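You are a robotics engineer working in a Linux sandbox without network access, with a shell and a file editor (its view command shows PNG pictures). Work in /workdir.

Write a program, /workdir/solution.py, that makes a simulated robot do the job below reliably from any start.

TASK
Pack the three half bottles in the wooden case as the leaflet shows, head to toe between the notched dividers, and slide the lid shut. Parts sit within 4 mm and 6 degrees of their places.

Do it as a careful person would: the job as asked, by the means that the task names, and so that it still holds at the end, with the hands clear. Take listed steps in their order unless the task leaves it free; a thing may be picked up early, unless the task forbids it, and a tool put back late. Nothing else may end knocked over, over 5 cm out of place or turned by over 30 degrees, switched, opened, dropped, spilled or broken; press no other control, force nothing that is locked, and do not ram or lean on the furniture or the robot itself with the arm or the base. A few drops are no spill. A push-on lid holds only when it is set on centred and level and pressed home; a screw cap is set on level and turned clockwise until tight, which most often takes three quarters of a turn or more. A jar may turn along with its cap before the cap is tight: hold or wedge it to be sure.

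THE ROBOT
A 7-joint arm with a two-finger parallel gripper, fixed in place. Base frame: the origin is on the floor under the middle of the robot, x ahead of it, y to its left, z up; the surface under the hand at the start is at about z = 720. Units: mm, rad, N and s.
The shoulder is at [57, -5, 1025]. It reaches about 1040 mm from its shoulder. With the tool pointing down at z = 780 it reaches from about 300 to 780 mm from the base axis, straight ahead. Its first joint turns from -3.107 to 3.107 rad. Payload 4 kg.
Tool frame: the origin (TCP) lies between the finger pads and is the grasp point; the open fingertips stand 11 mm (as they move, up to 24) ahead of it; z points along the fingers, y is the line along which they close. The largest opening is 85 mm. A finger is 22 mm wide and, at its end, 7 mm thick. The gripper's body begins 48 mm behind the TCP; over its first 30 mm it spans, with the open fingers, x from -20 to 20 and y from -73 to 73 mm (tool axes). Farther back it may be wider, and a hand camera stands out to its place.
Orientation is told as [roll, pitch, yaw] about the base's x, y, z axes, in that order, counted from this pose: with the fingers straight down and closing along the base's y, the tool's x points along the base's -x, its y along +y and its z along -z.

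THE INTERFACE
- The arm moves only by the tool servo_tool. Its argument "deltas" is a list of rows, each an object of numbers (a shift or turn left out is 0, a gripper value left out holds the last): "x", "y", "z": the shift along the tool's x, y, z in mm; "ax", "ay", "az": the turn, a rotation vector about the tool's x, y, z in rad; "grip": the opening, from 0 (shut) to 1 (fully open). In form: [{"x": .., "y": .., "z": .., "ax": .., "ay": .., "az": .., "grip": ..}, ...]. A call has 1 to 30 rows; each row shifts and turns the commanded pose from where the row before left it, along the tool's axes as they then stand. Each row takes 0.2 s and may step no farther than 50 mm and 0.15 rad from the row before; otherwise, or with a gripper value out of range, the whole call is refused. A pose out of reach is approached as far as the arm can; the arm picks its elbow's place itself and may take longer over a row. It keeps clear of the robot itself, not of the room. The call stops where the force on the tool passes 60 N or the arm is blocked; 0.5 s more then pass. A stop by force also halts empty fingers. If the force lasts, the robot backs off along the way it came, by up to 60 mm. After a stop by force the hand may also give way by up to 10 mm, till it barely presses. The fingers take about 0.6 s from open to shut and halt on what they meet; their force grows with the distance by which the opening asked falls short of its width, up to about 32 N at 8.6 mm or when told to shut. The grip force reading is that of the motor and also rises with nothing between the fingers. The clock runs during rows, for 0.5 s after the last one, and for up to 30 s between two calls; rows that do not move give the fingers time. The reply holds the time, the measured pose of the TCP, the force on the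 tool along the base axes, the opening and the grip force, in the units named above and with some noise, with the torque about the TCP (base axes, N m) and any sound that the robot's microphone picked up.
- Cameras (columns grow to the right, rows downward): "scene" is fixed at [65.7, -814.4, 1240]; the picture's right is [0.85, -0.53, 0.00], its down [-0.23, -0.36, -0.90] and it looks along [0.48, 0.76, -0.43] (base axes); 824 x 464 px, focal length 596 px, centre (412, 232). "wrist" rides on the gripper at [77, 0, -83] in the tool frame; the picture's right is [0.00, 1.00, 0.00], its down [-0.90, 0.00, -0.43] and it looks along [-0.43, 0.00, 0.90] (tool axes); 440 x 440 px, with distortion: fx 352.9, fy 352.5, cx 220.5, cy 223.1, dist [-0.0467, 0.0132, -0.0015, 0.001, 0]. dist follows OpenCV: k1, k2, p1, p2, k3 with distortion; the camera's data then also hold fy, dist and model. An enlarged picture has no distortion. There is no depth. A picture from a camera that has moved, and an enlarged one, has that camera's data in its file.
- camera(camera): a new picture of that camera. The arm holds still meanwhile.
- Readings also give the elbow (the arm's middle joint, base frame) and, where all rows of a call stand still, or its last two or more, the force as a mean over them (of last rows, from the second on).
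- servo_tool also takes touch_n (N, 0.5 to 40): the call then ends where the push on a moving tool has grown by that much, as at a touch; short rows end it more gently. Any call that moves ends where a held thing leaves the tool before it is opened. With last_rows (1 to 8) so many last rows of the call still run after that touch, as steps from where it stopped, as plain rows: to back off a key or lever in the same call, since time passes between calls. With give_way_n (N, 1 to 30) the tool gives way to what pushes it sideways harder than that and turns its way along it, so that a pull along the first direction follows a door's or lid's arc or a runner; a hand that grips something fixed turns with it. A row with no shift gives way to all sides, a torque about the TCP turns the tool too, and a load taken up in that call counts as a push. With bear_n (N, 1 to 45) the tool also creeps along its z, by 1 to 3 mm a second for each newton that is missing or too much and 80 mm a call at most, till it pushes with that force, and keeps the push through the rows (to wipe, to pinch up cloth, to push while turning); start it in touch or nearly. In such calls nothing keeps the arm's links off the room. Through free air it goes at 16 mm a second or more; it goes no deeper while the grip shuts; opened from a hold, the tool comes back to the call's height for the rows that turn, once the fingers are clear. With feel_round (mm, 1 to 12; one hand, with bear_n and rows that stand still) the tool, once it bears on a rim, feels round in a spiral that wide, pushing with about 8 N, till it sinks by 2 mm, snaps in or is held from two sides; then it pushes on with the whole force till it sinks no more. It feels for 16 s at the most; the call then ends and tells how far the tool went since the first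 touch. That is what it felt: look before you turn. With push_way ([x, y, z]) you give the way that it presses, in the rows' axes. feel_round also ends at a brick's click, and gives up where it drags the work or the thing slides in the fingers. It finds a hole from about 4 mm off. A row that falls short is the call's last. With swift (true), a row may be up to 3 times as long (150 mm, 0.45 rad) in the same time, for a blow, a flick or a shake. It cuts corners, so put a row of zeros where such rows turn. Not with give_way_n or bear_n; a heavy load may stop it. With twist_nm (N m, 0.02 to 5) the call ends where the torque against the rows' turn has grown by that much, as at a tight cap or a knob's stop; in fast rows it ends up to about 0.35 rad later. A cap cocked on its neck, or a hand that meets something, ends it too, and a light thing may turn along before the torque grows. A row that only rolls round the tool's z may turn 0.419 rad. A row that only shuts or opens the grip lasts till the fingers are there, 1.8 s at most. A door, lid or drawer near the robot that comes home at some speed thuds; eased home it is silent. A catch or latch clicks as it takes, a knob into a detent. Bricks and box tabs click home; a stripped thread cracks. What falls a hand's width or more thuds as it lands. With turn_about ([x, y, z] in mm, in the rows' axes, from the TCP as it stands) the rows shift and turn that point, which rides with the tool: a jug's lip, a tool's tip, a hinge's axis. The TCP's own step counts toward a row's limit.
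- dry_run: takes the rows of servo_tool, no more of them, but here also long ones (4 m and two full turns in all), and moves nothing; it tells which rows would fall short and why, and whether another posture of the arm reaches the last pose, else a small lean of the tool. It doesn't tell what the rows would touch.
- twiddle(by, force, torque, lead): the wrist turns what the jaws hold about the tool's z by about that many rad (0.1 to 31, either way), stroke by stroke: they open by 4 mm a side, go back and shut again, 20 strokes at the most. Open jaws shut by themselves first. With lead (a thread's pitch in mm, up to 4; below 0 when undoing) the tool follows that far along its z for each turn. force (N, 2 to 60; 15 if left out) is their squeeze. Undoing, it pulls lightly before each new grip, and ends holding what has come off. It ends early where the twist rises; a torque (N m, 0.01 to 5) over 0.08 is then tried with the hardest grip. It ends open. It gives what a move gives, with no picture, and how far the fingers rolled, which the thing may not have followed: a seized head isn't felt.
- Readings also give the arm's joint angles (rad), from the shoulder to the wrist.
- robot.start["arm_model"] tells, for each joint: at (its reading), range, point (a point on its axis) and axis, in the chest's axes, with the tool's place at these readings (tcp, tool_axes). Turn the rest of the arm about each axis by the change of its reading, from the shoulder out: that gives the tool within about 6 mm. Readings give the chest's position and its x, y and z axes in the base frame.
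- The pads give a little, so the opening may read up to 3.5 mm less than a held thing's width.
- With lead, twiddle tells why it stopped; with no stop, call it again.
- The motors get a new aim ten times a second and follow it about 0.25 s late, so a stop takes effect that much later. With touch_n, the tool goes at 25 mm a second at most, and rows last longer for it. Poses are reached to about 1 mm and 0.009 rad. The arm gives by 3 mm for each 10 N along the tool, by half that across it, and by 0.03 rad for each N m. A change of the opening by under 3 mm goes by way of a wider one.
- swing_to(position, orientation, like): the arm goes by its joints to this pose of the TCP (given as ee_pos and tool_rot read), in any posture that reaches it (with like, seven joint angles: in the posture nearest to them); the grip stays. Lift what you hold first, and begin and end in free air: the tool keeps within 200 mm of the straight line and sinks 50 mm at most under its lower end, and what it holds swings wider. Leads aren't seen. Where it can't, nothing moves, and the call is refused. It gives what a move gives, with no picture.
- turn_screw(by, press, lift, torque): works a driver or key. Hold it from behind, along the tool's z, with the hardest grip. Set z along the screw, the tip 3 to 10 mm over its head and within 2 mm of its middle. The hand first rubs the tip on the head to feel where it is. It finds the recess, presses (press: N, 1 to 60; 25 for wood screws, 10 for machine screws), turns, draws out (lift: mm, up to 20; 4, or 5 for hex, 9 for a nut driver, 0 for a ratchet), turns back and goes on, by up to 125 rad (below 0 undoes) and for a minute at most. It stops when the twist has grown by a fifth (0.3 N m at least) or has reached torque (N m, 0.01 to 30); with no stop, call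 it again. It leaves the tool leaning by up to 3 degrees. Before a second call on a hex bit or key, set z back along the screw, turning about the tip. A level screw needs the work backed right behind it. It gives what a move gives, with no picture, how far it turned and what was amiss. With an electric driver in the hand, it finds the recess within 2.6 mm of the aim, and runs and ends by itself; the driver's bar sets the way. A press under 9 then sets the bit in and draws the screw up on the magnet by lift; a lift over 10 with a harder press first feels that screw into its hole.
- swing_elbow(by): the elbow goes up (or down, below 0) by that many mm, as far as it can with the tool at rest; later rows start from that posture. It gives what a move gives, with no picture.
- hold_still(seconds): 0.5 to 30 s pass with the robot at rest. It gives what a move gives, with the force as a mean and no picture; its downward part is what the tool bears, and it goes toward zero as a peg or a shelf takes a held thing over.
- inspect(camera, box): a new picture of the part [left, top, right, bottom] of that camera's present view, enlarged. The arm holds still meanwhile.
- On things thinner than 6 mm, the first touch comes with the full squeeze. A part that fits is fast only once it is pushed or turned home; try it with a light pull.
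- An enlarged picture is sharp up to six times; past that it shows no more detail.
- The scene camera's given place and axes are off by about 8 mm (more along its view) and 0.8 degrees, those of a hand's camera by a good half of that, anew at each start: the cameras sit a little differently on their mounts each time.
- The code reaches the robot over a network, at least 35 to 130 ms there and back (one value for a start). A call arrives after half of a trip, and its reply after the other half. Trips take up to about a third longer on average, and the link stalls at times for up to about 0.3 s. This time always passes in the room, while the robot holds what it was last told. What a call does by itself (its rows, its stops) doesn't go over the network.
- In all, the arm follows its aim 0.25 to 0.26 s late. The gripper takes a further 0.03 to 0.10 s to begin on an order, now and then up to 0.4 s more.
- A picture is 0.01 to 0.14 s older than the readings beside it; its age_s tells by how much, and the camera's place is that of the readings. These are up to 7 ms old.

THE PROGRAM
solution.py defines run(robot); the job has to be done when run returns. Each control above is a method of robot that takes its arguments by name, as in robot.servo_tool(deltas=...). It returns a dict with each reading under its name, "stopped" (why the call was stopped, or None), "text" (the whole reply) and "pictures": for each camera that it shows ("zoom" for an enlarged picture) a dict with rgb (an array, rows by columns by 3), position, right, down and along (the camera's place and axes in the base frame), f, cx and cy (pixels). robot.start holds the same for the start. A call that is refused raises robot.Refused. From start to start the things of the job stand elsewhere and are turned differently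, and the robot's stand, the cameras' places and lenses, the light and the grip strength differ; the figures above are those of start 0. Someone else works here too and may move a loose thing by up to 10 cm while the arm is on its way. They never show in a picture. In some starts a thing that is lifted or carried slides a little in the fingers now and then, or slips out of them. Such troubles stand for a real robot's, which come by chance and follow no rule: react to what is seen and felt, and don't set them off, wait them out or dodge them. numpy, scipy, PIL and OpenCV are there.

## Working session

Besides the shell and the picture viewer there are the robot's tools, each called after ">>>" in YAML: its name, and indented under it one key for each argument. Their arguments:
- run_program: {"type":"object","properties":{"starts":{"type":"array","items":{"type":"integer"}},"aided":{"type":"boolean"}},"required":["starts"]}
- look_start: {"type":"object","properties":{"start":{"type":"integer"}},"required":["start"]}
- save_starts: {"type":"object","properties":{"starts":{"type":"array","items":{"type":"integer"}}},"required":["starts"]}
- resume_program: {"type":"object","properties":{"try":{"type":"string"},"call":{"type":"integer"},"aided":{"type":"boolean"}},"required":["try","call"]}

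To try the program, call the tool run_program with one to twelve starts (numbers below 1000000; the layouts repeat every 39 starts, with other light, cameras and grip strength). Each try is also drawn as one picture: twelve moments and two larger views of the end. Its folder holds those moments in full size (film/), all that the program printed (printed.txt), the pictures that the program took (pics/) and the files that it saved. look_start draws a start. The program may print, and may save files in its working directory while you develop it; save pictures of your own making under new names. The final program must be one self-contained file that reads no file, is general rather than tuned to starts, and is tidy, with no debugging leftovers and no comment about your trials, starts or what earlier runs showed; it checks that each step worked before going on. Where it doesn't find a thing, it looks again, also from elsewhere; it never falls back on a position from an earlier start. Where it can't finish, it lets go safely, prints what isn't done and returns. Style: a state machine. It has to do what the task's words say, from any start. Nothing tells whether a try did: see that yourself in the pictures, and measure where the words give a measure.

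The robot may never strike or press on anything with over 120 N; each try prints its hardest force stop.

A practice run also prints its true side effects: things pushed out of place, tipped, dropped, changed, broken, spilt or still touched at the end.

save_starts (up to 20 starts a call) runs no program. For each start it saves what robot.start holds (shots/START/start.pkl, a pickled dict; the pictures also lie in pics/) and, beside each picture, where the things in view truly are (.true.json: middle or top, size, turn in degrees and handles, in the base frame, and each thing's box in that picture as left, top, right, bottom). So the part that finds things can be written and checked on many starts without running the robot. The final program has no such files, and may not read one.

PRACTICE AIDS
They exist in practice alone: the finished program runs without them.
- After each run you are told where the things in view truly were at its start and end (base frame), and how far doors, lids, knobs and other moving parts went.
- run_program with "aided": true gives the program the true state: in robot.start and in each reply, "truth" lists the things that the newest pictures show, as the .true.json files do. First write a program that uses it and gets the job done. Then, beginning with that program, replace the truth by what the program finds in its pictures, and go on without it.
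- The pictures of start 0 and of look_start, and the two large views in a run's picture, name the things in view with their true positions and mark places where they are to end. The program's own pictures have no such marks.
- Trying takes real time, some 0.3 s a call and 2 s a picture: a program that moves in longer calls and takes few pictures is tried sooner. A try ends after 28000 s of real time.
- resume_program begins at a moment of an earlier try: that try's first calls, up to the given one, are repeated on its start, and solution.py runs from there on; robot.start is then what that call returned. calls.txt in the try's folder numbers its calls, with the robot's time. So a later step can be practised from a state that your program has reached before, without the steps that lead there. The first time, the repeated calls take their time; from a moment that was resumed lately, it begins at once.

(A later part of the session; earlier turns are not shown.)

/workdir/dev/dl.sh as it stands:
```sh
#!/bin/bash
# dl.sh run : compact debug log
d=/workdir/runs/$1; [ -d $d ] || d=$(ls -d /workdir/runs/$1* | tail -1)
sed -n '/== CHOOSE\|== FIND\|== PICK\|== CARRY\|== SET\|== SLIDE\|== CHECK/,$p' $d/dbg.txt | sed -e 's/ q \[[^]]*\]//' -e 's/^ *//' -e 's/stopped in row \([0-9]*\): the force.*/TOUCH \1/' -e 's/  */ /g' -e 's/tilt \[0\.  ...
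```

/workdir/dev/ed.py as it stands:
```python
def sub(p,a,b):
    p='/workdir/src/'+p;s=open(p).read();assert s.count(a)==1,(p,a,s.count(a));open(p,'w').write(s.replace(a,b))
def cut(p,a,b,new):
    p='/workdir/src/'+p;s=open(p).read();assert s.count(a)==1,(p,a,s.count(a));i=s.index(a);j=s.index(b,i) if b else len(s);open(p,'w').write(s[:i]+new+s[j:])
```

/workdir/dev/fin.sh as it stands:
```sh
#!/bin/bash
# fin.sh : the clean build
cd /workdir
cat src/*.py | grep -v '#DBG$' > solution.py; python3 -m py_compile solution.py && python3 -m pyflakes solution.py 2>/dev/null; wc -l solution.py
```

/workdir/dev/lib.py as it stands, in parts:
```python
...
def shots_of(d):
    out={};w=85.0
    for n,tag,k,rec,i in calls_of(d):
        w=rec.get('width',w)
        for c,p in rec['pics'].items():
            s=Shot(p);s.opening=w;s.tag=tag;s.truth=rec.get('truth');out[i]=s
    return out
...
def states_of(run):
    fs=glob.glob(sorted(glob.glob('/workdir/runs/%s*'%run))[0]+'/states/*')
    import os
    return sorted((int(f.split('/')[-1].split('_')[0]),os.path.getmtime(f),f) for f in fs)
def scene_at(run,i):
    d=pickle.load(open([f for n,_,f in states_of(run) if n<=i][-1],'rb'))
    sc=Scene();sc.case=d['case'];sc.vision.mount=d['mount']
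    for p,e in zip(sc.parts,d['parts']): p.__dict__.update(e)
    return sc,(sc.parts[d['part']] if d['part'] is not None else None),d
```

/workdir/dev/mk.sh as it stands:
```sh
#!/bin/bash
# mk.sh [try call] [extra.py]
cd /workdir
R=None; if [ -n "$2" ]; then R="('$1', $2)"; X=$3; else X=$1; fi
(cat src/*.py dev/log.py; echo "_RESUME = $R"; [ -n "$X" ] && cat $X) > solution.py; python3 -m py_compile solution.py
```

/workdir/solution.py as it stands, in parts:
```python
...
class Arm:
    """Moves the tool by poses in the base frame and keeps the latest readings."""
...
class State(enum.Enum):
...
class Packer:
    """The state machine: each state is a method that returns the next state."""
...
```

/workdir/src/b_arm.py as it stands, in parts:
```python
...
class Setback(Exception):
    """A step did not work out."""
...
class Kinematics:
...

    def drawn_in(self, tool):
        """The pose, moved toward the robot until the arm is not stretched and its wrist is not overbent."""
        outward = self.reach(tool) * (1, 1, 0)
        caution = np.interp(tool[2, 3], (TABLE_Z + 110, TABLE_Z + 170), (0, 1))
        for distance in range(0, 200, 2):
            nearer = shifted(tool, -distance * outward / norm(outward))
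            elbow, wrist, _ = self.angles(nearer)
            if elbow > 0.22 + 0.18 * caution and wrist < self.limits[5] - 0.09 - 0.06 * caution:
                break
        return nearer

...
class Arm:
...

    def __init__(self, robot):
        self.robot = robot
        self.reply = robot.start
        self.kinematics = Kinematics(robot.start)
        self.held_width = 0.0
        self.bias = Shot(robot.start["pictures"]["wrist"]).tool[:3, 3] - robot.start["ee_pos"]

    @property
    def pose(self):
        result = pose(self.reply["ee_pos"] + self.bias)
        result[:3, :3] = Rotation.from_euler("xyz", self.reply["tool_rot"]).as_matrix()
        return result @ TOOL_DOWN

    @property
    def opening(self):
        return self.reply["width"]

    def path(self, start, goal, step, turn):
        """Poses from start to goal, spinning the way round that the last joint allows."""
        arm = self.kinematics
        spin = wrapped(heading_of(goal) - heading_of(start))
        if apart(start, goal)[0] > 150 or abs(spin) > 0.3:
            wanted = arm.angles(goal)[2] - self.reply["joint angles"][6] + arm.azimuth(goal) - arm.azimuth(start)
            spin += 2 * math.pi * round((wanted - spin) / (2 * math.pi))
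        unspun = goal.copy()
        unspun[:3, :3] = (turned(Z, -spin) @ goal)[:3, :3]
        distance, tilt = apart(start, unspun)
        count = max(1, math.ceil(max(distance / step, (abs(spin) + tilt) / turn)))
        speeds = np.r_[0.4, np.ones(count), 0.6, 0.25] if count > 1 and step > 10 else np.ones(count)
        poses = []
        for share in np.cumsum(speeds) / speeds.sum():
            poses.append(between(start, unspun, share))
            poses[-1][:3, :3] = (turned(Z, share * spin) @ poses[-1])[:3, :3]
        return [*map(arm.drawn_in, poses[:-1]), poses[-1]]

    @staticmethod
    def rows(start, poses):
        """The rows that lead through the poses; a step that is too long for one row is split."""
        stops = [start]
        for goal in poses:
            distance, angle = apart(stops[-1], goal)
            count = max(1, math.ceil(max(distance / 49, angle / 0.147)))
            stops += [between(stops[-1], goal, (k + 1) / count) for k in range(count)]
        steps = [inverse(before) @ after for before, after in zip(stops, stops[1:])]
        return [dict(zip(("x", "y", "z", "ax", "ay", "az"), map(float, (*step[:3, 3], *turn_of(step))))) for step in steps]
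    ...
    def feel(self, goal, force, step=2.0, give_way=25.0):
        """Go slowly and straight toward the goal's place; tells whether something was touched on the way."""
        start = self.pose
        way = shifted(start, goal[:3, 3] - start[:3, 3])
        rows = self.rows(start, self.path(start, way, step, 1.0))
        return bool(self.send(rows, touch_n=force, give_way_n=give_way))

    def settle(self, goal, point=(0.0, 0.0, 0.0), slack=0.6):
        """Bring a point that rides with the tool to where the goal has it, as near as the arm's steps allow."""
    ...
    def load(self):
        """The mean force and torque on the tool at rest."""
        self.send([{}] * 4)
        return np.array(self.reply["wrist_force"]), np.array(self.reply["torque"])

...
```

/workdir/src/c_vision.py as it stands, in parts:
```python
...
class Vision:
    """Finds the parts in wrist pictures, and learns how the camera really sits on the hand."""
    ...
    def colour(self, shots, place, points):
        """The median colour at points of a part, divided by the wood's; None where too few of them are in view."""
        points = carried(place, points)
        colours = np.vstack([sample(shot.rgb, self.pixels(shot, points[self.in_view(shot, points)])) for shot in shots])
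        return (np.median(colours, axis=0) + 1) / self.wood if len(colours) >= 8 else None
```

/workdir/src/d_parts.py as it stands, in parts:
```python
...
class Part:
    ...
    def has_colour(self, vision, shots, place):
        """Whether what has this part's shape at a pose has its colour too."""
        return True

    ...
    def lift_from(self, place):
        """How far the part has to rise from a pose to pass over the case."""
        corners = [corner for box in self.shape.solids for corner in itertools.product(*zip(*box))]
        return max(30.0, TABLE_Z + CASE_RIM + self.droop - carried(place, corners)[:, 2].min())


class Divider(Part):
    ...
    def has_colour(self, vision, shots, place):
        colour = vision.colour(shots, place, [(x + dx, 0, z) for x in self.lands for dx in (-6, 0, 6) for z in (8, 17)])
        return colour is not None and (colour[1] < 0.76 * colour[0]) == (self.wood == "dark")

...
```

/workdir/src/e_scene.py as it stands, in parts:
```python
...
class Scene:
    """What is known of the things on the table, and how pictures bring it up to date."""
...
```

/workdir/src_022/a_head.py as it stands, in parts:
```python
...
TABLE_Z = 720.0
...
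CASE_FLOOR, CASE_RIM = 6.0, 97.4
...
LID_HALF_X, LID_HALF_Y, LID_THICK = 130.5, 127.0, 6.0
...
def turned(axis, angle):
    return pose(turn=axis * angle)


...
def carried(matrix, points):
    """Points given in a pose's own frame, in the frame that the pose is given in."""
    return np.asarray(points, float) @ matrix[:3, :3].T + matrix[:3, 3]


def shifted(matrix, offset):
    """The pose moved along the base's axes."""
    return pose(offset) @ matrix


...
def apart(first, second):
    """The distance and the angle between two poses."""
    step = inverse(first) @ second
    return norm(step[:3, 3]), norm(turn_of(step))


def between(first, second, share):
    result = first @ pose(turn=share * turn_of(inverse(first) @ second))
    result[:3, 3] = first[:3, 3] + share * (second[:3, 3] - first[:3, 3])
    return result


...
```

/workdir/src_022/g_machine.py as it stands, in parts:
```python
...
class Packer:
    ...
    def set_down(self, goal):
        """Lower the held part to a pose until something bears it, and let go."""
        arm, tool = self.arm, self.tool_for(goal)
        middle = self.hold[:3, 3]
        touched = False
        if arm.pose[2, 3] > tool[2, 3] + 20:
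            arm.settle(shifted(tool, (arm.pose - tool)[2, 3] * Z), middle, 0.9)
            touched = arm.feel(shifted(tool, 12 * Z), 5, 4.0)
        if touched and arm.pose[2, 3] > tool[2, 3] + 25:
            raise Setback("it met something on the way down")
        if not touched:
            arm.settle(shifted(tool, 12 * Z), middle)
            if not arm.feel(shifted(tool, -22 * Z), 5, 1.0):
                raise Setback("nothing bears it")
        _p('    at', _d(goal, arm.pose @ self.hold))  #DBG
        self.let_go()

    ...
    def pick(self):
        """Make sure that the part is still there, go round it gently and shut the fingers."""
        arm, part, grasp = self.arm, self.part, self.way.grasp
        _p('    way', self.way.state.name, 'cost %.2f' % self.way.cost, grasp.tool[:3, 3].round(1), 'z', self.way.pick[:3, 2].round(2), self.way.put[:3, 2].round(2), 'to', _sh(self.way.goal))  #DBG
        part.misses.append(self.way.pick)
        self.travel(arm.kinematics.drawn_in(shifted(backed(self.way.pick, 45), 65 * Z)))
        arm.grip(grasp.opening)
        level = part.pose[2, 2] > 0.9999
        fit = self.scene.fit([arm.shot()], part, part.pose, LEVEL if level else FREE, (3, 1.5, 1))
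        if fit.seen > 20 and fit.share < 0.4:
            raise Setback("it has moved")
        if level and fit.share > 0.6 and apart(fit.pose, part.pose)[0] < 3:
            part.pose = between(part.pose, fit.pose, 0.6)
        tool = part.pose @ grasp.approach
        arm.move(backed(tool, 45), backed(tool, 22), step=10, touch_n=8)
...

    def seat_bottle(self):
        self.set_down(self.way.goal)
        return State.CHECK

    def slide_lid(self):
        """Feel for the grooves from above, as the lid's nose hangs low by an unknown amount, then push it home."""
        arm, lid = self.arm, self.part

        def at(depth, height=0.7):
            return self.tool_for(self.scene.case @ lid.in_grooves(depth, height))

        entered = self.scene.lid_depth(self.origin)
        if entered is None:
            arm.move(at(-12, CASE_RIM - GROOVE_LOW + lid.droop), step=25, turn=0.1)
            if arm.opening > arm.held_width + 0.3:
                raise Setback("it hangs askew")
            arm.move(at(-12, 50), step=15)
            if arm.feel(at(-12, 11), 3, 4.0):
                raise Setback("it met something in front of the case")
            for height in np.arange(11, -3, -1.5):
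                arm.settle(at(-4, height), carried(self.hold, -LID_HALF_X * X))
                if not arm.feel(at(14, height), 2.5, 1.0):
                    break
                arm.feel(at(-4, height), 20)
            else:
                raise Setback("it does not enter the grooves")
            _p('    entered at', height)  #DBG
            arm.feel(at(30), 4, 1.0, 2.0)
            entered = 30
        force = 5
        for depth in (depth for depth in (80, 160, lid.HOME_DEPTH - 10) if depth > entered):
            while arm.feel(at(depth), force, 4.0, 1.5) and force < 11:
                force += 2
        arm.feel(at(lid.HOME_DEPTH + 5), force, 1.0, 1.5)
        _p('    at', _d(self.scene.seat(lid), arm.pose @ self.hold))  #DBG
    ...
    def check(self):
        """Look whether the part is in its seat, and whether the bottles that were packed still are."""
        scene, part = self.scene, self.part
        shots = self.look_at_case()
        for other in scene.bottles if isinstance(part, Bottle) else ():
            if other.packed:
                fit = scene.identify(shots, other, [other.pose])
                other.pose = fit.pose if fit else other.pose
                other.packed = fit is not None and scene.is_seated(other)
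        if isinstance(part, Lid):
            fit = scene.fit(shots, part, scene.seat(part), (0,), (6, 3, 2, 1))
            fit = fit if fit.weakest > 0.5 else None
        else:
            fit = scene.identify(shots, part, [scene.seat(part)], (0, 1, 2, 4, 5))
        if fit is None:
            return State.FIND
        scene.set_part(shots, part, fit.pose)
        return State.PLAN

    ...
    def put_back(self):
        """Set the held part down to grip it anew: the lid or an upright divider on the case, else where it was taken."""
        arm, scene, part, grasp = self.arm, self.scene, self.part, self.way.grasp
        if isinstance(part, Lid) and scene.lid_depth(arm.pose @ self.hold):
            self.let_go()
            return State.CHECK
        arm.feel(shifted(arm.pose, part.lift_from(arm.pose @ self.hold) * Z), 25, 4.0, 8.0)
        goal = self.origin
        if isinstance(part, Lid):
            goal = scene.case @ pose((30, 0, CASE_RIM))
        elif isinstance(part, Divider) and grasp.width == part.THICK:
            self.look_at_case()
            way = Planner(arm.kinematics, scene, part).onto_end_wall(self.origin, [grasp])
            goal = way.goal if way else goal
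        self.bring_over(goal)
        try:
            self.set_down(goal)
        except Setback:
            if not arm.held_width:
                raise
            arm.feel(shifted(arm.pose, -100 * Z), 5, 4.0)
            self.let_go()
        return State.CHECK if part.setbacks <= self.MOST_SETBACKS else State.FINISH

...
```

```bash
cd /workdir && cat > /tmp/e.py <<'EOF'
exec(open('/workdir/dev/ed.py').read())
sub('b_arm.py','''        caution = np.interp(tool[2, 3], (TABLE_Z + 110, TABLE_Z + 170), (0, 1))
''','')
sub('b_arm.py','def drawn_in(self, tool):','def drawn_in(self, tool, caution=0.0):')
sub('b_arm.py','''        """Poses from start to goal, spinning the way round that the last joint allows."""''',
'''        """Poses from start to goal, spinning the way round that the last joint allows, and nearer to the robot meanwhile."""''')
cut('b_arm.py','''        poses = []
        for share in np.cumsum''','''    @staticmethod
    def rows''','''        poses = []
        for share in (np.cumsum(speeds) / speeds.sum())[:-1]:
            place = between(start, unspun, share)
            place[:3, :3] = (turned(Z, share * spin) @ place)[:3, :3]
            poses.append(arm.drawn_in(place, min(1, 2 * abs(spin) * min(share, 1 - share))))
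        return [*poses, goal]

''')
# 2 case moved
sub('b_arm.py','''    def path(self, start''','''    @property
    def is_pried(self):
        """Whether what is held has tipped and pried the fingers apart."""
        return self.opening > self.held_width + 0.3

    def path(self, start''')
sub('g_machine.py','''            if arm.opening > arm.held_width + 0.3:
''','''            if arm.is_pried:
''')
sub('g_machine.py','''            for height in np.arange(11, -3, -1.5):
                arm.settle(at(-4, height), carried(self.hold, -LID_HALF_X * X))
                if not arm.feel(at(14, height), 2.5, 1.0):
                    break
                arm.feel(at(-4, height), 20)
            else:
                raise Setback("it does not enter the grooves")
''','''            heights = np.r_[12.5, np.arange(9.5, -3, -1.5)]
            for height in heights:
                arm.settle(at(-4, height), carried(self.hold, -LID_HALF_X * X))
                if not arm.feel(at(14, height), 2.5, 1.0):
                    break
                arm.feel(at(-4, height), 20)
            else:
                raise Setback("it does not enter the grooves")
            if height == heights[0]:
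                arm.feel(at(-12, height), 20)
                raise Setback("the case's sides are not to be felt")
''')
sub('g_machine.py','''arm.feel(at(-12, 11), 3, 4.0)''','''arm.feel(at(-12, 12.5), 3, 4.0)''')
sub('g_machine.py','''        if isinstance(part, Lid):
            goal = scene.case @ pose((30, 0, CASE_RIM))
''','''        if isinstance(part, Lid) and arm.is_pried:
            goal = scene.case @ pose((30, 0, CASE_RIM))
''')
sub('g_machine.py','''"""Set the held part down to grip it anew: the lid or an upright divider on the case, else where it was taken."""''',
'''"""Set the held part down to grip it anew: a tipped lid or an upright divider on the case, else where it was."""''')
sub('g_machine.py','''        arm.feel(shifted(arm.pose, part.lift_from(arm.pose @ self.hold) * Z), 25, 4.0, 8.0)
''','''        part.misses.append(self.way.pick)
        arm.feel(shifted(arm.pose, part.lift_from(arm.pose @ self.hold) * Z), 25, 4.0, 8.0)
''')
sub('g_machine.py','''    def seat_bottle(self):
        self.set_down''','''    def seat_bottle(self):
        """Make sure that the case is still there, and lay the bottle in its notches."""
        shot = self.arm.shot()
        self.part.pose = shot.tool @ self.hold
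        fit = self.scene.fit([shot], None, self.scene.case, (0, 1), (2, 1))
        if fit.seen > 30 and fit.share < 0.3:
            raise Setback("the case is not where it was")
        self.set_down''')
sub('g_machine.py','''            touched = arm.feel(shifted(tool, 12 * Z), 5, 4.0)
''','''            free = arm.reply["wrist_force"][2]
            touched = arm.feel(shifted(tool, 12 * Z), 5, 4.0) or arm.reply["wrist_force"][2] > free + 3.5
''')
EOF
python3 /tmp/e.py
cat > /tmp/c3.py <<'EOF'
exec(open('/workdir/dev/lib.py').read())
import os,collections
rim=[(x,s*131.5,CASE_RIM) for x in range(-120,121,20) for s in (-1,1)]
C=collections.Counter()
for d in sorted(glob.glob('runs/019*')+glob.glob('runs/020*')+glob.glob('runs/022*')):
    run=os.path.basename(d)
    if len(glob.glob(d+'*'))>1 and sorted(glob.glob(d+'*'))[0]!=d: continue
    S=shots_of(run);st=states_of(run)
    n,_,f=st[1];D=pickle.load(open(f,'rb'));v=Vision();v.mount=D['mount']
    v.wood=v.colour([S[i] for i in S if i<=n][:8],D['case'],rim)
    sc=Scene()
    ov=[S[i] for i in S if i<=n][:3]
    for p,q in zip(D['parts'],sc.parts):
        if p['pose'] is None: print(run,'none',p['name']);continue
        ok=[r.has_colour(v,ov,p['pose']) for r in sc.parts if type(r) is type(q)]
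        want=[getattr(r,'wine',getattr(r,'wood',0))==getattr(q,'wine',getattr(q,'wood',0)) for r in sc.parts if type(r) is type(q)]
        C['ov',ok==want]+=1
        if ok!=want: print(run,'overview',p['name'],ok)
    for (n0,_,f0),(n,_,f) in zip(st,st[1:]):
        if not f.endswith('PLAN.pkl') or n==n0: continue
        D=pickle.load(open(f,'rb'));p=D['parts'][D['part']];q=sc.parts[D['part']]
        ids=[i for i in S if n0<i<=n][-4:]
        if not ids: continue
        ok=[r.has_colour(v,[S[i] for i in ids],p['pose']) for r in sc.parts if type(r) is type(q)]
        want=[getattr(r,'wine',getattr(r,'wood',0))==getattr(q,'wine',getattr(q,'wood',0)) for r in sc.parts if type(r) is type(q)]
        C[ok==want]+=1
        if ok!=want: print(run,n,f0,p['name'],ok)
print(C)
S=shots_of('022_start107');sc,part,d=scene_at('022_start107',113);st=states_of('022_start107');n,_,f=st[1];D=pickle.load(open(f,'rb'))
sc.vision.wood=sc.vision.colour([S[i] for i in S if i<=n][:8],D['case'],rim)
print(part.name,part.has_colour(sc.vision,[S[111],S[113]],part.pose))
EOF
python3 /tmp/c3.py
```

```text
020_start12 overview lower dark divider [np.True_, np.True_, np.True_, np.True_]
022_start129 overview lower dark divider [np.True_, np.True_, np.True_, np.True_]
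Counter({True: 747, ('ov', True): 286, ('ov', False): 2})
rose bottle True
```

```bash
cd /workdir && cat > dev/drill.py <<'EOF'
# dev only: lets parts fall on purpose, to practise the recovery. _DO = indices of parts to pack, _DROP = those to drop
import random as _rd
_carry0, _send0, _finish0 = Packer.carry, Arm.send, Packer.finish
_RNG = _rd.Random()
def _carry(self):
    self.arm.drop_in = None
    if not getattr(self.part, 'tried', 0) and self.way.state not in (State.ROLL_BOTTLE, State.SET_ASIDE):
        self.part.tried = 1
        if self.scene.parts.index(self.part) in _DROP:
            self.arm.drop_in = _RNG.randint(7, 15) if _RNG.random() < 0.35 else _RNG.randint(16, 36)
    return _carry0(self)
def _send(self, rows, **options):
    n = getattr(self, 'drop_in', None)
    if n is None or options or not self.held_width:
        self.drop_in = None
        return _send0(self, rows, **options)
    if len(rows) <= n:
        self.drop_in = n - len(rows)
        return _send0(self, rows)
    self.drop_in = None
    w, self.held_width = self.held_width, 0.0
    _send0(self, rows[:n] + [dict(rows[n], grip=(w + 14) / 85)] + rows[n + 1:n + 3] + [{}])
    raise Setback('(test drop)')
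def _choose(self):
    P = self.scene.parts
    waiting = [p for k, p in enumerate(P) if k in _DO and not p.packed and not getattr(p, 'gone', 0)]
    self.part = min(waiting, key=lambda part: part.pose is not None, default=None)
    self.hindered = None
    return State.FIND if self.part else State.FINISH
def _finish(self):
    P = self.scene.parts
    if self.part is None:
        print('RESULT', ' '.join('%d:%s/%d/%d' % (k, 'ok' if P[k].packed else 'FAIL', P[k].moves, P[k].setbacks) for k in _DO))
        self.scene.parts = [P[k] for k in _DO]
        return _finish0(self)
    import io
    with contextlib.redirect_stdout(io.StringIO()): _finish0(self)
    k = P.index(self.part); self.part.gone = 1
    for j in {0: (2, 3, 4, 5, 7), 1: (2, 3, 4, 6, 7), 7: ()}.get(k, (7,)): P[j].gone = 1
    return State.CHOOSE
Packer.carry, Arm.send, Packer.choose, Packer.finish = _carry, _send, _choose, _finish
Packer.MOST_SETBACKS = 6
EOF
(cat dev/drill.py; echo "_DO = _DROP = (0, 1, 5, 6)") > /tmp/dA.py; dev/mk.sh /tmp/dA.py; cp -r src src_023
```

```text
(no output)
```

>>> run_program:
  starts: [1,4,6,9,11,13,14,16,17,21,23,24]
  aided: true

```text
start 1: the program ran to its end; ended at 1261 s after 491 calls; force stops 0; side effects: none; picture: runs/023_start1/film.png
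truly, at the start (base frame, mm): wooden case middle [589.0, 56.0, 769.0], turned -93.0 degrees; wide notched divider middle [410.0, 350.0, 745.0], turned -90.0 degrees; wide notched divider middle [450.0, 350.0, 745.0], turned -90.0 degrees; narrow notched divider middle [410.0, -250.0, 745.0], turned -90.0 degrees; narrow notched divider middle [450.0, -250.0, 745.0], turned -90.0 degrees; red wine half bottle middle [684.0, 350.0, 763.0], turned 180.0 degrees; white wine half bottle middle [610.0, 350.0, 763.0], turned 0.0 degrees; rose wine half bottle middle [536.0, 350.0, 763.0], turned 180.0 degrees; sliding lid middle [617.0, -264.0, 757.0], turned -90.0 degrees; leaflet middle [869.0, 136.0, 853.0], turned -94.0 degrees
truly, at the end (base frame, mm): wooden case middle [590.0, 56.0, 769.0], turned -93.0 degrees; wide notched divider middle [594.0, 136.0, 745.0], turned -3.0 degrees; wide notched divider middle [593.0, 136.0, 783.0], turned 177.0 degrees; narrow notched divider middle [586.0, -24.0, 745.0], turned 177.0 degrees; narrow notched divider middle [585.0, -24.0, 783.0], turned -3.0 degrees; red wine half bottle middle [684.0, 350.0, 763.0], turned 180.0 degrees; white wine half bottle middle [610.0, 350.0, 763.0], turned 0.0 degrees; rose wine half bottle middle [536.0, 350.0, 763.0], turned 180.0 degrees; sliding lid middle [617.0, -264.0, 757.0], turned -90.0 degrees; leaflet middle [869.0, 136.0, 853.0], turned -94.0 degrees
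carry, lower dark divider: (test drop)
carry, lower pale divider: (test drop)
pick, lower pale divider: the fingers missed it
carry, upper dark divider: (test drop)
carry, upper pale divider: (test drop)
carry, upper pale divider: it left the fingers
RESULT 0:ok/4/1 1:ok/5/2 5:ok/4/1 6:ok/3/2
The case is packed and shut.

start 4: the program ran to its end; ended at 1168 s after 477 calls; force stops 0; side effects: none; picture: runs/023_start4/film.png
truly, at the start (base frame, mm): wooden case middle [612.0, 96.0, 769.0], turned -87.0 degrees; wide notched divider middle [460.0, 400.0, 745.0], turned -90.0 degrees; wide notched divider middle [500.0, 400.0, 745.0], turned -90.0 degrees; narrow notched divider middle [460.0, -200.0, 745.0], turned -90.0 degrees; narrow notched divider middle [500.0, -200.0, 745.0], turned -90.0 degrees; red wine half bottle middle [734.0, 400.0, 763.0], turned 180.0 degrees; white wine half bottle middle [660.0, 400.0, 763.0], turned 0.0 degrees; rose wine half bottle middle [586.0, 400.0, 763.0], turned 180.0 degrees; sliding lid middle [667.0, -214.0, 757.0], turned -90.0 degrees
truly, at the end (base frame, mm): wooden case middle [613.0, 97.0, 769.0], turned -87.0 degrees; wide notched divider middle [609.0, 177.0, 745.0], turned -177.0 degrees; wide notched divider middle [609.0, 177.0, 783.0], turned -177.0 degrees; narrow notched divider middle [618.0, 17.0, 783.0], turned 3.0 degrees; red wine half bottle middle [734.0, 400.0, 763.0], turned 180.0 degrees; white wine half bottle middle [660.0, 400.0, 763.0], turned 0.0 degrees; rose wine half bottle middle [586.0, 400.0, 763.0], turned 180.0 degrees; sliding lid middle [667.0, -214.0, 757.0], turned -90.0 degrees; leaflet middle [925.0, 185.0, 853.0], turned -91.0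 degrees
carry, lower dark divider: (test drop)
carry, lower pale divider: (test drop)
carry, upper dark divider: (test drop)
carry, upper pale divider: (test drop)
RESULT 0:ok/4/1 1:ok/3/1 5:ok/4/1 6:ok/4/1
The case is packed and shut.

start 6: the program ran to its end; ended at 1318 s after 528 calls; force stops 0; side effects: none; picture: runs/023_start6/film.png
truly, at the start (base frame, mm): wooden case middle [559.0, 54.0, 769.0], turned -94.0 degrees; wide notched divider middle [460.0, 350.0, 745.0], turned -90.0 degrees; wide notched divider middle [500.0, 350.0, 745.0], turned -90.0 degrees; narrow notched divider middle [460.0, -250.0, 745.0], turned -90.0 degrees; narrow notched divider middle [500.0, -250.0, 745.0], turned -90.0 degrees; red wine half bottle middle [734.0, 350.0, 763.0], turned 180.0 degrees; white wine half bottle middle [660.0, 350.0, 763.0], turned 0.0 degrees; rose wine half bottle middle [586.0, 350.0, 763.0], turned 180.0 degrees; sliding lid middle [667.0, -264.0, 757.0], turned -90.0 degrees
truly, at the end (base frame, mm): wooden case middle [560.0, 55.0, 769.0], turned -94.0 degrees; wide notched divider middle [566.0, 134.0, 745.0], turned 176.0 degrees; wide notched divider middle [565.0, 135.0, 783.0], turned 177.0 degrees; narrow notched divider middle [556.0, -25.0, 783.0], turned 176.0 degrees; red wine half bottle middle [734.0, 350.0, 763.0], turned 180.0 degrees; white wine half bottle middle [660.0, 350.0, 763.0], turned 0.0 degrees; rose wine half bottle middle [586.0, 350.0, 763.0], turned 180.0 degrees; sliding lid middle [667.0, -264.0, 757.0], turned -90.0 degrees; leaflet middle [894.0, 157.0, 853.0], turned -94.0 degrees
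carry, lower dark divider: (test drop)
set_aside, lower dark divider: it left the fingers
carry, lower pale divider: (test drop)
carry, lower pale divider: it left the fingers
slot_divider, lower pale divider: it left the fingers
carry, upper dark divider: (test drop)
slot_divider, upper pale divider: it does not go down the slots
RESULT 0:ok/5/2 1:ok/7/3 5:ok/2/1 6:ok/2/1
The case is packed and shut.

start 9: the program ran to its end; ended at 1317 s after 454 calls; force stops 0; side effects: case slim on the floor; case slim is still touched; picture: runs/023_start9/film.png
truly, at the start (base frame, mm): wooden case middle [541.0, -7.0, 769.0], turned -96.0 degrees; wide notched divider middle [410.0, 300.0, 745.0], turned -90.0 degrees; wide notched divider middle [450.0, 300.0, 745.0], turned -90.0 degrees; narrow notched divider middle [410.0, -300.0, 745.0], turned -90.0 degrees; narrow notched divider middle [450.0, -300.0, 745.0], turned -90.0 degrees; red wine half bottle middle [684.0, 300.0, 763.0], turned 180.0 degrees; white wine half bottle middle [610.0, 300.0, 763.0], turned 0.0 degrees; rose wine half bottle middle [536.0, 300.0, 763.0], turned 180.0 degrees; sliding lid middle [617.0, -314.0, 757.0], turned -90.0 degrees
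truly, at the end (base frame, mm): wooden case middle [542.0, -7.0, 769.0], turned -96.0 degrees; wide notched divider middle [550.0, 73.0, 745.0], turned -6.0 degrees; wide notched divider middle [550.0, 73.0, 783.0], turned 174.0 degrees; narrow notched divider middle [450.0, -300.0, 745.0], turned -90.0 degrees; red wine half bottle middle [684.0, 300.0, 763.0], turned 180.0 degrees; white wine half bottle middle [610.0, 300.0, 763.0], turned 0.0 degrees; rose wine half bottle middle [536.0, 300.0, 763.0], turned 180.0 degrees; sliding lid middle [617.0, -314.0, 757.0], turned -90.0 degrees; leaflet middle [857.0, 164.0, 853.0], turned -88.0 degrees
carry, lower dark divider: (test drop)
carry, lower dark divider: it left the fingers
carry, lower pale divider: (test drop)
plan, lower pale divider: there is no room to grip it
plan, lower pale divider: there is no room to grip it
plan, lower pale divider: there is no room to grip it
plan, lower pale divider: there is no room to grip it
plan, lower pale divider: there is no room to grip it
plan, lower pale divider: there is no room to grip it
carry, upper dark divider: (test drop)
RESULT 0:ok/5/2 1:FAIL/1/7 5:ok/4/1 6:FAIL/0/0
Not packed: lower pale divider, upper pale divider.

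start 11: the program ran to its end; ended at 1336 s after 560 calls; force stops 0; side effects: none; picture: runs/023_start11/film.png
truly, at the start (base frame, mm): wooden case middle [609.0, 2.0, 769.0], turned -96.0 degrees; wide notched divider middle [460.0, 300.0, 745.0], turned -90.0 degrees; wide notched divider middle [500.0, 300.0, 745.0], turned -90.0 degrees; narrow notched divider middle [460.0, -300.0, 745.0], turned -90.0 degrees; narrow notched divider middle [500.0, -300.0, 745.0], turned -90.0 degrees; red wine half bottle middle [734.0, 300.0, 763.0], turned 180.0 degrees; white wine half bottle middle [660.0, 300.0, 763.0], turned 0.0 degrees; rose wine half bottle middle [586.0, 300.0, 763.0], turned 180.0 degrees; sliding lid middle [667.0, -314.0, 757.0], turned -90.0 degrees
truly, at the end (base frame, mm): wooden case middle [610.0, 3.0, 769.0], turned -96.0 degrees; wide notched divider middle [618.0, 82.0, 745.0], turned -6.0 degrees; wide notched divider middle [618.0, 82.0, 783.0], turned 174.0 degrees; narrow notched divider middle [602.0, -78.0, 783.0], turned -6.0 degrees; red wine half bottle middle [734.0, 300.0, 763.0], turned 180.0 degrees; white wine half bottle middle [660.0, 300.0, 763.0], turned 0.0 degrees; rose wine half bottle middle [586.0, 300.0, 763.0], turned 180.0 degrees; sliding lid middle [667.0, -314.0, 757.0], turned -90.0 degrees; leaflet middle [906.0, 89.0, 853.0], turned -86.0 degrees
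carry, lower dark divider: (test drop)
carry, lower pale divider: (test drop)
carry, upper dark divider: (test drop)
slot_divider, upper dark divider: it does not go down the slots
carry, upper pale divider: (test drop)
RESULT 0:ok/4/1 1:ok/4/1 5:ok/5/2 6:ok/4/1
The case is packed and shut.

start 13: the program ran to its end; ended at 1805 s after 572 calls; force stops 0; side effects: none; picture: runs/023_start13/film.png
truly, at the start (base frame, mm): wooden case middle [627.0, -4.0, 769.0], turned -87.0 degrees; wide notched divider middle [460.0, 300.0, 745.0], turned -90.0 degrees; wide notched divider middle [500.0, 300.0, 745.0], turned -90.0 degrees; narrow notched divider middle [460.0, -300.0, 745.0], turned -90.0 degrees; narrow notched divider middle [500.0, -300.0, 745.0], turned -90.0 degrees; red wine half bottle middle [734.0, 300.0, 763.0], turned 180.0 degrees; white wine half bottle middle [660.0, 300.0, 763.0], turned 0.0 degrees; rose wine half bottle middle [586.0, 300.0, 763.0], turned 180.0 degrees; sliding lid middle [667.0, -314.0, 757.0], turned -90.0 degrees
truly, at the end (base frame, mm): wooden case middle [654.0, -5.0, 769.0], turned -92.0 degrees; wide notched divider middle [657.0, 75.0, 745.0], turned 178.0 degrees; wide notched divider middle [518.0, 233.0, 739.0], turned -96.0 degrees; narrow notched divider middle [652.0, -85.0, 783.0], turned -2.0 degrees; red wine half bottle middle [734.0, 300.0, 763.0], turned 180.0 degrees; white wine half bottle middle [660.0, 300.0, 763.0], turned 0.0 degrees; rose wine half bottle middle [586.0, 300.0, 763.0], turned 180.0 degrees; sliding lid middle [667.0, -315.0, 757.0], turned -90.0 degrees; leaflet middle [935.0, 68.0, 853.0], turned -88.0 degrees
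carry, lower dark divider: (test drop)
carry, lower pale divider: (test drop)
slot_divider, lower pale divider: the case is not where it was
carry, upper dark divider: (test drop)
search, upper dark divider: it is not to be seen
search, upper dark divider: it is not to be seen
carry, upper pale divider: it left the fingers
slot_divider, upper pale divider: it does not go down the slots
RESULT 0:ok/1/1 1:ok/5/2 5:FAIL/1/9 6:ok/3/2
Not packed: upper dark divider.

start 14: the program ran to its end; ended at 1416 s after 587 calls; force stops 0; side effects: none; picture: runs/023_start14/film.png
truly, at the start (base frame, mm): wooden case middle [539.0, 52.0, 769.0], turned -86.0 degrees; wide notched divider middle [410.0, 350.0, 745.0], turned -90.0 degrees; wide notched divider middle [450.0, 350.0, 745.0], turned -90.0 degrees; narrow notched divider middle [410.0, -250.0, 745.0], turned -90.0 degrees; narrow notched divider middle [450.0, -250.0, 745.0], turned -90.0 degrees; red wine half bottle middle [684.0, 350.0, 763.0], turned 180.0 degrees; white wine half bottle middle [610.0, 350.0, 763.0], turned 0.0 degrees; rose wine half bottle middle [536.0, 350.0, 763.0], turned 180.0 degrees; sliding lid middle [617.0, -264.0, 757.0], turned -90.0 degrees
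truly, at the end (base frame, mm): wooden case middle [544.0, 54.0, 769.0], turned -87.0 degrees; wide notched divider middle [540.0, 133.0, 745.0], turned -177.0 degrees; wide notched divider middle [540.0, 134.0, 783.0], turned -177.0 degrees; narrow notched divider middle [548.0, -26.0, 745.0], turned 3.0 degrees; narrow notched divider middle [548.0, -27.0, 783.0], turned 3.0 degrees; red wine half bottle middle [684.0, 350.0, 763.0], turned 180.0 degrees; white wine half bottle middle [610.0, 350.0, 763.0], turned 0.0 degrees; rose wine half bottle middle [536.0, 350.0, 763.0], turned 180.0 degrees; sliding lid middle [617.0, -264.0, 757.0], turned -90.0 degrees; leaflet middle [861.0, 188.0, 853.0], turned -90.0 degrees
carry, lower dark divider: (test drop)
slot_divider, lower dark divider: the case is not where it was
carry, lower pale divider: (test drop)
carry, upper dark divider: (test drop)
pick, upper dark divider: the fingers met something
carry, upper pale divider: (test drop)
RESULT 0:ok/5/2 1:ok/4/1 5:ok/4/2 6:ok/4/1
The case is packed and shut.

start 16: the program ran to its end; ended at 2129 s after 673 calls; force stops 0; side effects: none; picture: runs/023_start16/film.png
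truly, at the start (base frame, mm): wooden case middle [510.0, 48.0, 769.0], turned -89.0 degrees; wide notched divider middle [410.0, 350.0, 745.0], turned -90.0 degrees; wide notched divider middle [450.0, 350.0, 745.0], turned -90.0 degrees; narrow notched divider middle [410.0, -250.0, 745.0], turned -90.0 degrees; narrow notched divider middle [450.0, -250.0, 745.0], turned -90.0 degrees; red wine half bottle middle [684.0, 350.0, 763.0], turned 180.0 degrees; white wine half bottle middle [610.0, 350.0, 763.0], turned 0.0 degrees; rose wine half bottle middle [536.0, 350.0, 763.0], turned 180.0 degrees; sliding lid middle [617.0, -264.0, 757.0], turned -90.0 degrees
truly, at the end (base frame, mm): wooden case middle [507.0, 48.0, 769.0], turned -90.0 degrees; wide notched divider middle [507.0, 127.0, 745.0], turned 180.0 degrees; wide notched divider middle [506.0, 127.0, 783.0], turned -180.0 degrees; narrow notched divider middle [501.0, 137.0, 791.0], turned -179.0 degrees; red wine half bottle middle [684.0, 350.0, 763.0], turned 180.0 degrees; white wine half bottle middle [610.0, 350.0, 763.0], turned 0.0 degrees; rose wine half bottle middle [536.0, 350.0, 763.0], turned 180.0 degrees; sliding lid middle [617.0, -264.0, 757.0], turned -90.0 degrees
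carry, lower dark divider: (test drop)
carry, lower pale divider: (test drop)
carry, upper dark divider: (test drop)
carry, upper pale divider: (test drop)
search, upper pale divider: it is not to be seen
search, upper pale divider: it is not to be seen
RESULT 0:ok/4/1 1:ok/4/1 5:ok/4/1 6:FAIL/2/9
Not packed: upper pale divider.

start 17: the program ran to its end; ended at 1024 s after 434 calls; force stops 0; side effects: none; picture: runs/023_start17/film.png
truly, at the start (base frame, mm): wooden case middle [624.0, -60.0, 769.0], turned -94.0 degrees; wide notched divider middle [460.0, 250.0, 745.0], turned -90.0 degrees; wide notched divider middle [500.0, 250.0, 745.0], turned -90.0 degrees; narrow notched divider middle [460.0, -350.0, 745.0], turned -90.0 degrees; narrow notched divider middle [500.0, -350.0, 745.0], turned -90.0 degrees; red wine half bottle middle [734.0, 250.0, 763.0], turned 180.0 degrees; white wine half bottle middle [660.0, 250.0, 763.0], turned 0.0 degrees; rose wine half bottle middle [586.0, 250.0, 763.0], turned 180.0 degrees; sliding lid middle [667.0, -364.0, 757.0], turned -90.0 degrees
truly, at the end (base frame, mm): wooden case middle [654.0, -64.0, 769.0], turned -99.0 degrees; wide notched divider middle [667.0, 15.0, 745.0], turned 171.0 degrees; wide notched divider middle [667.0, 15.0, 783.0], turned 171.0 degrees; narrow notched divider middle [641.0, -143.0, 783.0], turned -9.0 degrees; red wine half bottle middle [734.0, 250.0, 763.0], turned 180.0 degrees; white wine half bottle middle [660.0, 250.0, 763.0], turned 0.0 degrees; rose wine half bottle middle [586.0, 250.0, 763.0], turned 180.0 degrees; sliding lid middle [667.0, -364.0, 757.0], turned -90.0 degrees; leaflet middle [915.0, 94.0, 853.0], turned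 -86.0 degrees
carry, lower dark divider: (test drop)
carry, lower pale divider: (test drop)
carry, upper dark divider: (test drop)
carry, upper pale divider: (test drop)
slot_divider, upper pale divider: the case is not where it was
RESULT 0:ok/2/1 1:ok/2/1 5:ok/4/1 6:ok/5/2
The case is packed and shut.

start 21: the program ran to its end; ended at 1121 s after 477 calls; force stops 0; side effects: none; picture: runs/023_start21/film.png
truly, at the start (base frame, mm): wooden case middle [555.0, 96.0, 769.0], turned -94.0 degrees; wide notched divider middle [410.0, 400.0, 745.0], turned -90.0 degrees; wide notched divider middle [450.0, 400.0, 745.0], turned -90.0 degrees; narrow notched divider middle [410.0, -200.0, 745.0], turned -90.0 degrees; narrow notched divider middle [450.0, -200.0, 745.0], turned -90.0 degrees; red wine half bottle middle [684.0, 400.0, 763.0], turned 180.0 degrees; white wine half bottle middle [610.0, 400.0, 763.0], turned 0.0 degrees; rose wine half bottle middle [536.0, 400.0, 763.0], turned 180.0 degrees; sliding lid middle [617.0, -214.0, 757.0], turned -90.0 degrees
truly, at the end (base frame, mm): wooden case middle [560.0, 96.0, 769.0], turned -95.0 degrees; wide notched divider middle [566.0, 176.0, 745.0], turned -5.0 degrees; wide notched divider middle [567.0, 176.0, 783.0], turned 175.0 degrees; narrow notched divider middle [554.0, 17.0, 783.0], turned -5.0 degrees; red wine half bottle middle [684.0, 400.0, 763.0], turned 180.0 degrees; white wine half bottle middle [610.0, 400.0, 763.0], turned 0.0 degrees; rose wine half bottle middle [536.0, 400.0, 763.0], turned 180.0 degrees; sliding lid middle [617.0, -214.0, 757.0], turned -90.0 degrees; leaflet middle [862.0, 290.0, 853.0], turned -86.0 degrees
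carry, lower dark divider: (test drop)
carry, lower pale divider: (test drop)
slot_divider, lower pale divider: the case is not where it was
carry, upper pale divider: (test drop)
RESULT 0:ok/4/1 1:ok/5/2 5:ok/1/0 6:ok/4/1
The case is packed and shut.

start 23: the program ran to its end; ended at 1363 s after 548 calls; force stops 0; side effects: none; picture: runs/023_start23/film.png
truly, at the start (base frame, mm): wooden case middle [614.0, -2.0, 769.0], turned -82.0 degrees; wide notched divider middle [460.0, 300.0, 745.0], turned -90.0 degrees; wide notched divider middle [500.0, 300.0, 745.0], turned -90.0 degrees; narrow notched divider middle [460.0, -300.0, 745.0], turned -90.0 degrees; narrow notched divider middle [500.0, -300.0, 745.0], turned -90.0 degrees; red wine half bottle middle [734.0, 300.0, 763.0], turned 180.0 degrees; white wine half bottle middle [660.0, 300.0, 763.0], turned 0.0 degrees; rose wine half bottle middle [586.0, 300.0, 763.0], turned 180.0 degrees; sliding lid middle [667.0, -314.0, 757.0], turned -90.0 degrees
truly, at the end (base frame, mm): wooden case middle [658.0, 0.0, 769.0], turned -91.0 degrees; wide notched divider middle [659.0, 80.0, 745.0], turned -1.0 degrees; wide notched divider middle [522.0, 304.0, 733.0], turned -90.0 degrees; narrow notched divider middle [657.0, -80.0, 783.0], turned -1.0 degrees; red wine half bottle middle [734.0, 300.0, 763.0], turned 180.0 degrees; white wine half bottle middle [660.0, 300.0, 763.0], turned 0.0 degrees; rose wine half bottle middle [586.0, 300.0, 763.0], turned 180.0 degrees; sliding lid middle [667.0, -314.0, 757.0], turned -90.0 degrees; leaflet middle [913.0, 25.0, 853.0], turned -90.0 degrees
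carry, lower dark divider: (test drop)
slot_divider, lower dark divider: the case is not where it was
carry, lower pale divider: (test drop)
slot_divider, lower pale divider: the case is not where it was
carry, upper dark divider: (test drop)
plan, upper dark divider: there is no room to grip it
plan, upper dark divider: there is no room to grip it
plan, upper dark divider: there is no room to grip it
plan, upper dark divider: there is no room to grip it
plan, upper dark divider: there is no room to grip it
plan, upper dark divider: there is no room to grip it
carry, upper pale divider: (test drop)
RESULT 0:ok/5/2 1:ok/5/2 5:FAIL/1/7 6:ok/3/1
Not packed: upper dark divider.

start 24: the program ran to its end; ended at 1109 s after 444 calls; force stops 0; side effects: none; picture: runs/023_start24/film.png
truly, at the start (base frame, mm): wooden case middle [628.0, 103.0, 769.0], turned -98.0 degrees; wide notched divider middle [460.0, 400.0, 745.0], turned -90.0 degrees; wide notched divider middle [500.0, 400.0, 745.0], turned -90.0 degrees; narrow notched divider middle [460.0, -200.0, 745.0], turned -90.0 degrees; narrow notched divider middle [500.0, -200.0, 745.0], turned -90.0 degrees; red wine half bottle middle [734.0, 400.0, 763.0], turned 180.0 degrees; rose wine half bottle middle [586.0, 400.0, 763.0], turned 180.0 degrees; sliding lid middle [667.0, -214.0, 757.0], turned -90.0 degrees
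truly, at the end (base frame, mm): wooden case middle [628.0, 103.0, 769.0], turned -98.0 degrees; wide notched divider middle [640.0, 182.0, 745.0], turned 172.0 degrees; wide notched divider middle [640.0, 182.0, 783.0], turned -8.0 degrees; narrow notched divider middle [618.0, 23.0, 783.0], turned -8.0 degrees; red wine half bottle middle [734.0, 400.0, 763.0], turned 180.0 degrees; white wine half bottle middle [660.0, 400.0, 763.0], turned 0.0 degrees; rose wine half bottle middle [586.0, 400.0, 763.0], turned 180.0 degrees; sliding lid middle [667.0, -214.0, 757.0], turned -90.0 degrees; leaflet middle [931.0, 106.0, 853.0], turned -91.0 degrees
carry, lower dark divider: (test drop)
carry, lower pale divider: (test drop)
carry, upper dark divider: (test drop)
carry, upper pale divider: (test drop)
RESULT 0:ok/2/1 1:ok/4/1 5:ok/4/1 6:ok/3/1
The case is packed and shut.
```

```bash
cd /workdir && cat dev/nr.py dev/pv.py dev/tr.py; for r in 13 14 17 21 23; do echo "#### $r"; dev/dl.sh 023_start$r | grep "^== \|^!!\|^way\|^fit case.*d \[" | grep -B14 "case is not where" | grep -v "== PLAN\|== CARRY"| cut -c1-190 | tail -12; done
```

```text
exec(open('/workdir/dev/p2.py').read())
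# nr.py run text [k]: the search pictures before the k-th setback with that text
import re
def call_before(run,text,k=0):
    L=open(sorted(glob.glob('/workdir/runs/%s*'%run))[0]+'/dbg.txt').read().split('\n');n=0;out=[]
    for l in L:
        m=re.match(r'== \S+ .*call (\d+)',l)
        if m: n=int(m.group(1))
        if l.startswith('!!') and text in l: out.append(n)
    return out[k]
def crop(sc,s,p,half=130,z=1.6):
    u,v=sc.vision.pixels(s,p).astype(int);u=int(np.clip(u,half,440-half));v=int(np.clip(v,half,440-half))
    return cv2.resize(bgr(s)[v-half:v+half,u-half:u+half],None,fx=z,fy=z,interpolation=cv2.INTER_CUBIC)
def report(run,text,k=0,count=2):
    n=call_before(run,text,k);S=shots_of(run);sc,part,d=scene_at(run,n)
    ids=[i for i in S if i<=n][-count:]
    print(run,n,part.name,show(part.pose),'roll %.2f'%getattr(part,'roll',0),'in case',show(inverse(sc.case)@part.pose))
    print('    truth',[(t['name'][:6],t['centre'],t['yaw'],t['tilt']) for t in S[ids[-1]].truth or [] if norm(np.array(t['centre'])-part.pose[:3,3])<90])
    return [crop(sc,S[i],part.pose[:3,3],150,1.45) for i in ids]
if __name__=='__main__' and sys.argv[0].endswith('nr.py'):
    a=sys.argv[1:];ims=[]
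    for run,text in zip(a[::2],a[1::2]): ims+=report(run,text)
    tile(ims,4)
exec(open('/workdir/dev/lib.py').read())
S=shots_of(sys.argv[1]);sc=float(sys.argv[2]);ids=[int(a) for a in sys.argv[3:]]
ims=[cv2.resize(bgr(S[i]),(int(440*sc),int(440*sc)),interpolation=cv2.INTER_CUBIC) for i in ids]
for im,i in zip(ims,ids): cv2.putText(im,str(i),(4,16),0,0.6,(0,255,0),2)
tile(ims,min(len(ims),max(1,int(1800/440/sc))))
exec(open('/workdir/dev/lib.py').read())
# tr.py run from to name
S=shots_of(sys.argv[1]);a,b=int(sys.argv[2]),int(sys.argv[3])
for i,s in S.items():
    if a<=i<=b: print(i,s.tag[:24],s.tool[:3,3].round(1),[(t['name'][:6],t['centre'],t['yaw'],t['tilt'],t['foot_top_z']) for t in s.truth or [] if any(k in t['name'] for k in sys.argv[4:]) and (norm(np.array(t['centre'])-s.tool[:3,3])<160 or 'case' in t['name'])])
#### 13
== SEARCH lower pale divider call 94 t 265.4 real 649 cpu 85
== PICK lower pale divider call 102 t 280.3 real 673 cpu 88
way SET_ASIDE cost 1.07 [107.8 -0. 27.2] z [ 0.51 -0.86 0.01] [ 0.3 0.02 -0.96] to [619.9 125.3 836.4] yaw 2.99 tilt [ 0. -0.]
== SET_ASIDE lower pale divider call 115 t 316.6 real 704 cpu 88
== FIND lower pale divider call 121 t 325.4 real 711 cpu 88
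== SEARCH lower pale divider call 121 t 325.4 real 711 cpu 88
== PICK lower pale divider call 131 t 352.8 real 751 cpu 94
way SLOT_DIVIDER cost 0.82 [38.5 -0. 29.5] z [ 0.25 0.01 -0.97] [ 0.25 0.01 -0.97] to [630.9 -84.5 745. ] yaw 2.99 tilt [ 0. -0.]
== SLOT_DIVIDER lower pale divider call 141 t 379.5 real 771 cpu 94
fit case [628.2 -8.3 720. ] yaw -87.01 share 0.17/108 wk 0.11 d [3.8 1.2 0. ] [0. 0. 0.]
!! the case is not where it was
#### 14
== SEARCH lower dark divider call 65 t 193.6 real 567 cpu 85
== PICK lower dark divider call 73 t 210.7 real 589 cpu 88
way SET_ASIDE cost 1.07 [107.8 -0. 27.2] z [ 0.52 -0.85 -0.04] [ 0.29 0.02 -0.96] to [529.1 181.8 837.2] yaw 3.87 tilt [ 0. -0.]
== SET_ASIDE lower dark divider call 86 t 247.0 real 623 cpu 88
== FIND lower dark divider call 95 t 261.8 real 636 cpu 88
== SEARCH lower dark divider call 95 t 261.8 real 636 cpu 88
== PICK lower dark divider call 103 t 279.4 real 673 cpu 94
way SLOT_DIVIDER cost 3.58 [23.5 -0. 29.5] z [ 0.25 0.02 -0.97] [ 0.25 0.02 -0.97] to [532.4 131.9 757.8] yaw 3.87 tilt [ 0. -0.]
== SLOT_DIVIDER lower dark divider call 115 t 306.7 real 694 cpu 94
fit case [543.2 50.9 720.8] yaw -86.13 share 0.57/104 wk 0.54 d [1.6 5.3 0. ] [ 0. 0. -0.]
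!! the case is not where it was
#### 17
== SEARCH upper pale divider call 312 t 771.5 real 2228 cpu 358
== PICK upper pale divider call 320 t 788.3 real 2254 cpu 361
way SET_ASIDE cost 1.07 [107.8 -0. 27.2] z [ 0.42 -0.91 0.01] [ 0.29 -0.02 -0.96] to [631.5 69.7 836.6] yaw -3.52 tilt [ 0. -0.]
== SET_ASIDE upper pale divider call 332 t 823.9 real 2277 cpu 362
== FIND upper pale divider call 338 t 836.0 real 2285 cpu 362
== SEARCH upper pale divider call 338 t 836.0 real 2285 cpu 362
== PICK upper pale divider call 348 t 862.4 real 2316 cpu 366
way SLOT_DIVIDER cost 0.53 [36. -0. 29.5] z [ 0.24 -0.02 -0.97] [ 0.25 -0.02 -0.97] to [ 618.6 -139.9 783.2] yaw -3.52 tilt [-0. -0.]
== SLOT_DIVIDER upper pale divider call 360 t 888.8 real 2332 cpu 366
fit case [625.5 -63.5 720.2] yaw -93.52 share 0.16/106 wk 0.10 d [3.3 2.2 0. ] [0. 0. 0.]
!! the case is not where it was
#### 21
== SEARCH lower pale divider call 198 t 511.1 real 1098 cpu 155
== PICK lower pale divider call 206 t 528.4 real 1119 cpu 157
way SET_ASIDE cost 0.77 [115. -0. 28.2] z [ 0.66 -0.75 -0. ] [-0. 0. -1.] to [563.8 227. 837.2] yaw -3.65 tilt [ 0. -0.]
== SET_ASIDE lower pale divider call 219 t 563.6 real 1144 cpu 157
== FIND lower pale divider call 226 t 576.2 real 1152 cpu 157
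== SEARCH lower pale divider call 226 t 576.2 real 1152 cpu 157
== PICK lower pale divider call 234 t 592.2 real 1191 cpu 162
way SLOT_DIVIDER cost 1.15 [38.5 -0. 29.5] z [ 0.25 -0.02 -0.97] [ 0.25 -0.02 -0.97] to [550.4 17.4 745.8] yaw -3.65 tilt [-0. 0.]
== SLOT_DIVIDER lower pale divider call 244 t 617.5 real 1210 cpu 163
fit case [559.5 95.2 720.8] yaw -93.65 share 0.48/111 wk 0.42 d [1.8 4.2 0. ] [0. 0. 0.]
!! the case is not where it was
#### 23
--
== SEARCH lower pale divider call 241 t 603.4 real 1170 cpu 160
== PICK lower pale divider call 251 t 627.0 real 1195 cpu 162
way SET_ASIDE cost 1.07 [107.8 -0. 27.2] z [ 0.55 -0.84 0.01] [ 0.29 0.03 -0.96] to [611.7 129.5 836.2] yaw 5.44 tilt [-0. -0.]
== SET_ASIDE lower pale divider call 263 t 661.7 real 1221 cpu 163
== FIND lower pale divider call 269 t 674.5 real 1234 cpu 163
== SEARCH lower pale divider call 269 t 674.5 real 1234 cpu 163
== PICK lower pale divider call 277 t 691.8 real 1272 cpu 167
way SLOT_DIVIDER cost 0.82 [38.5 -0. 29.5] z [ 0.25 0.02 -0.97] [ 0.25 0.02 -0.97] to [631.6 -79.6 744.8] yaw 5.44 tilt [ 0. -0.]
== SLOT_DIVIDER lower pale divider call 288 t 718.2 real 1292 cpu 167
fit case [628.1 -4.6 719.8] yaw -84.56 share 0.17/106 wk 0.13 d [5. 3.6 0. ] [ 0. 0. -0.]
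!! the case is not where it was
```

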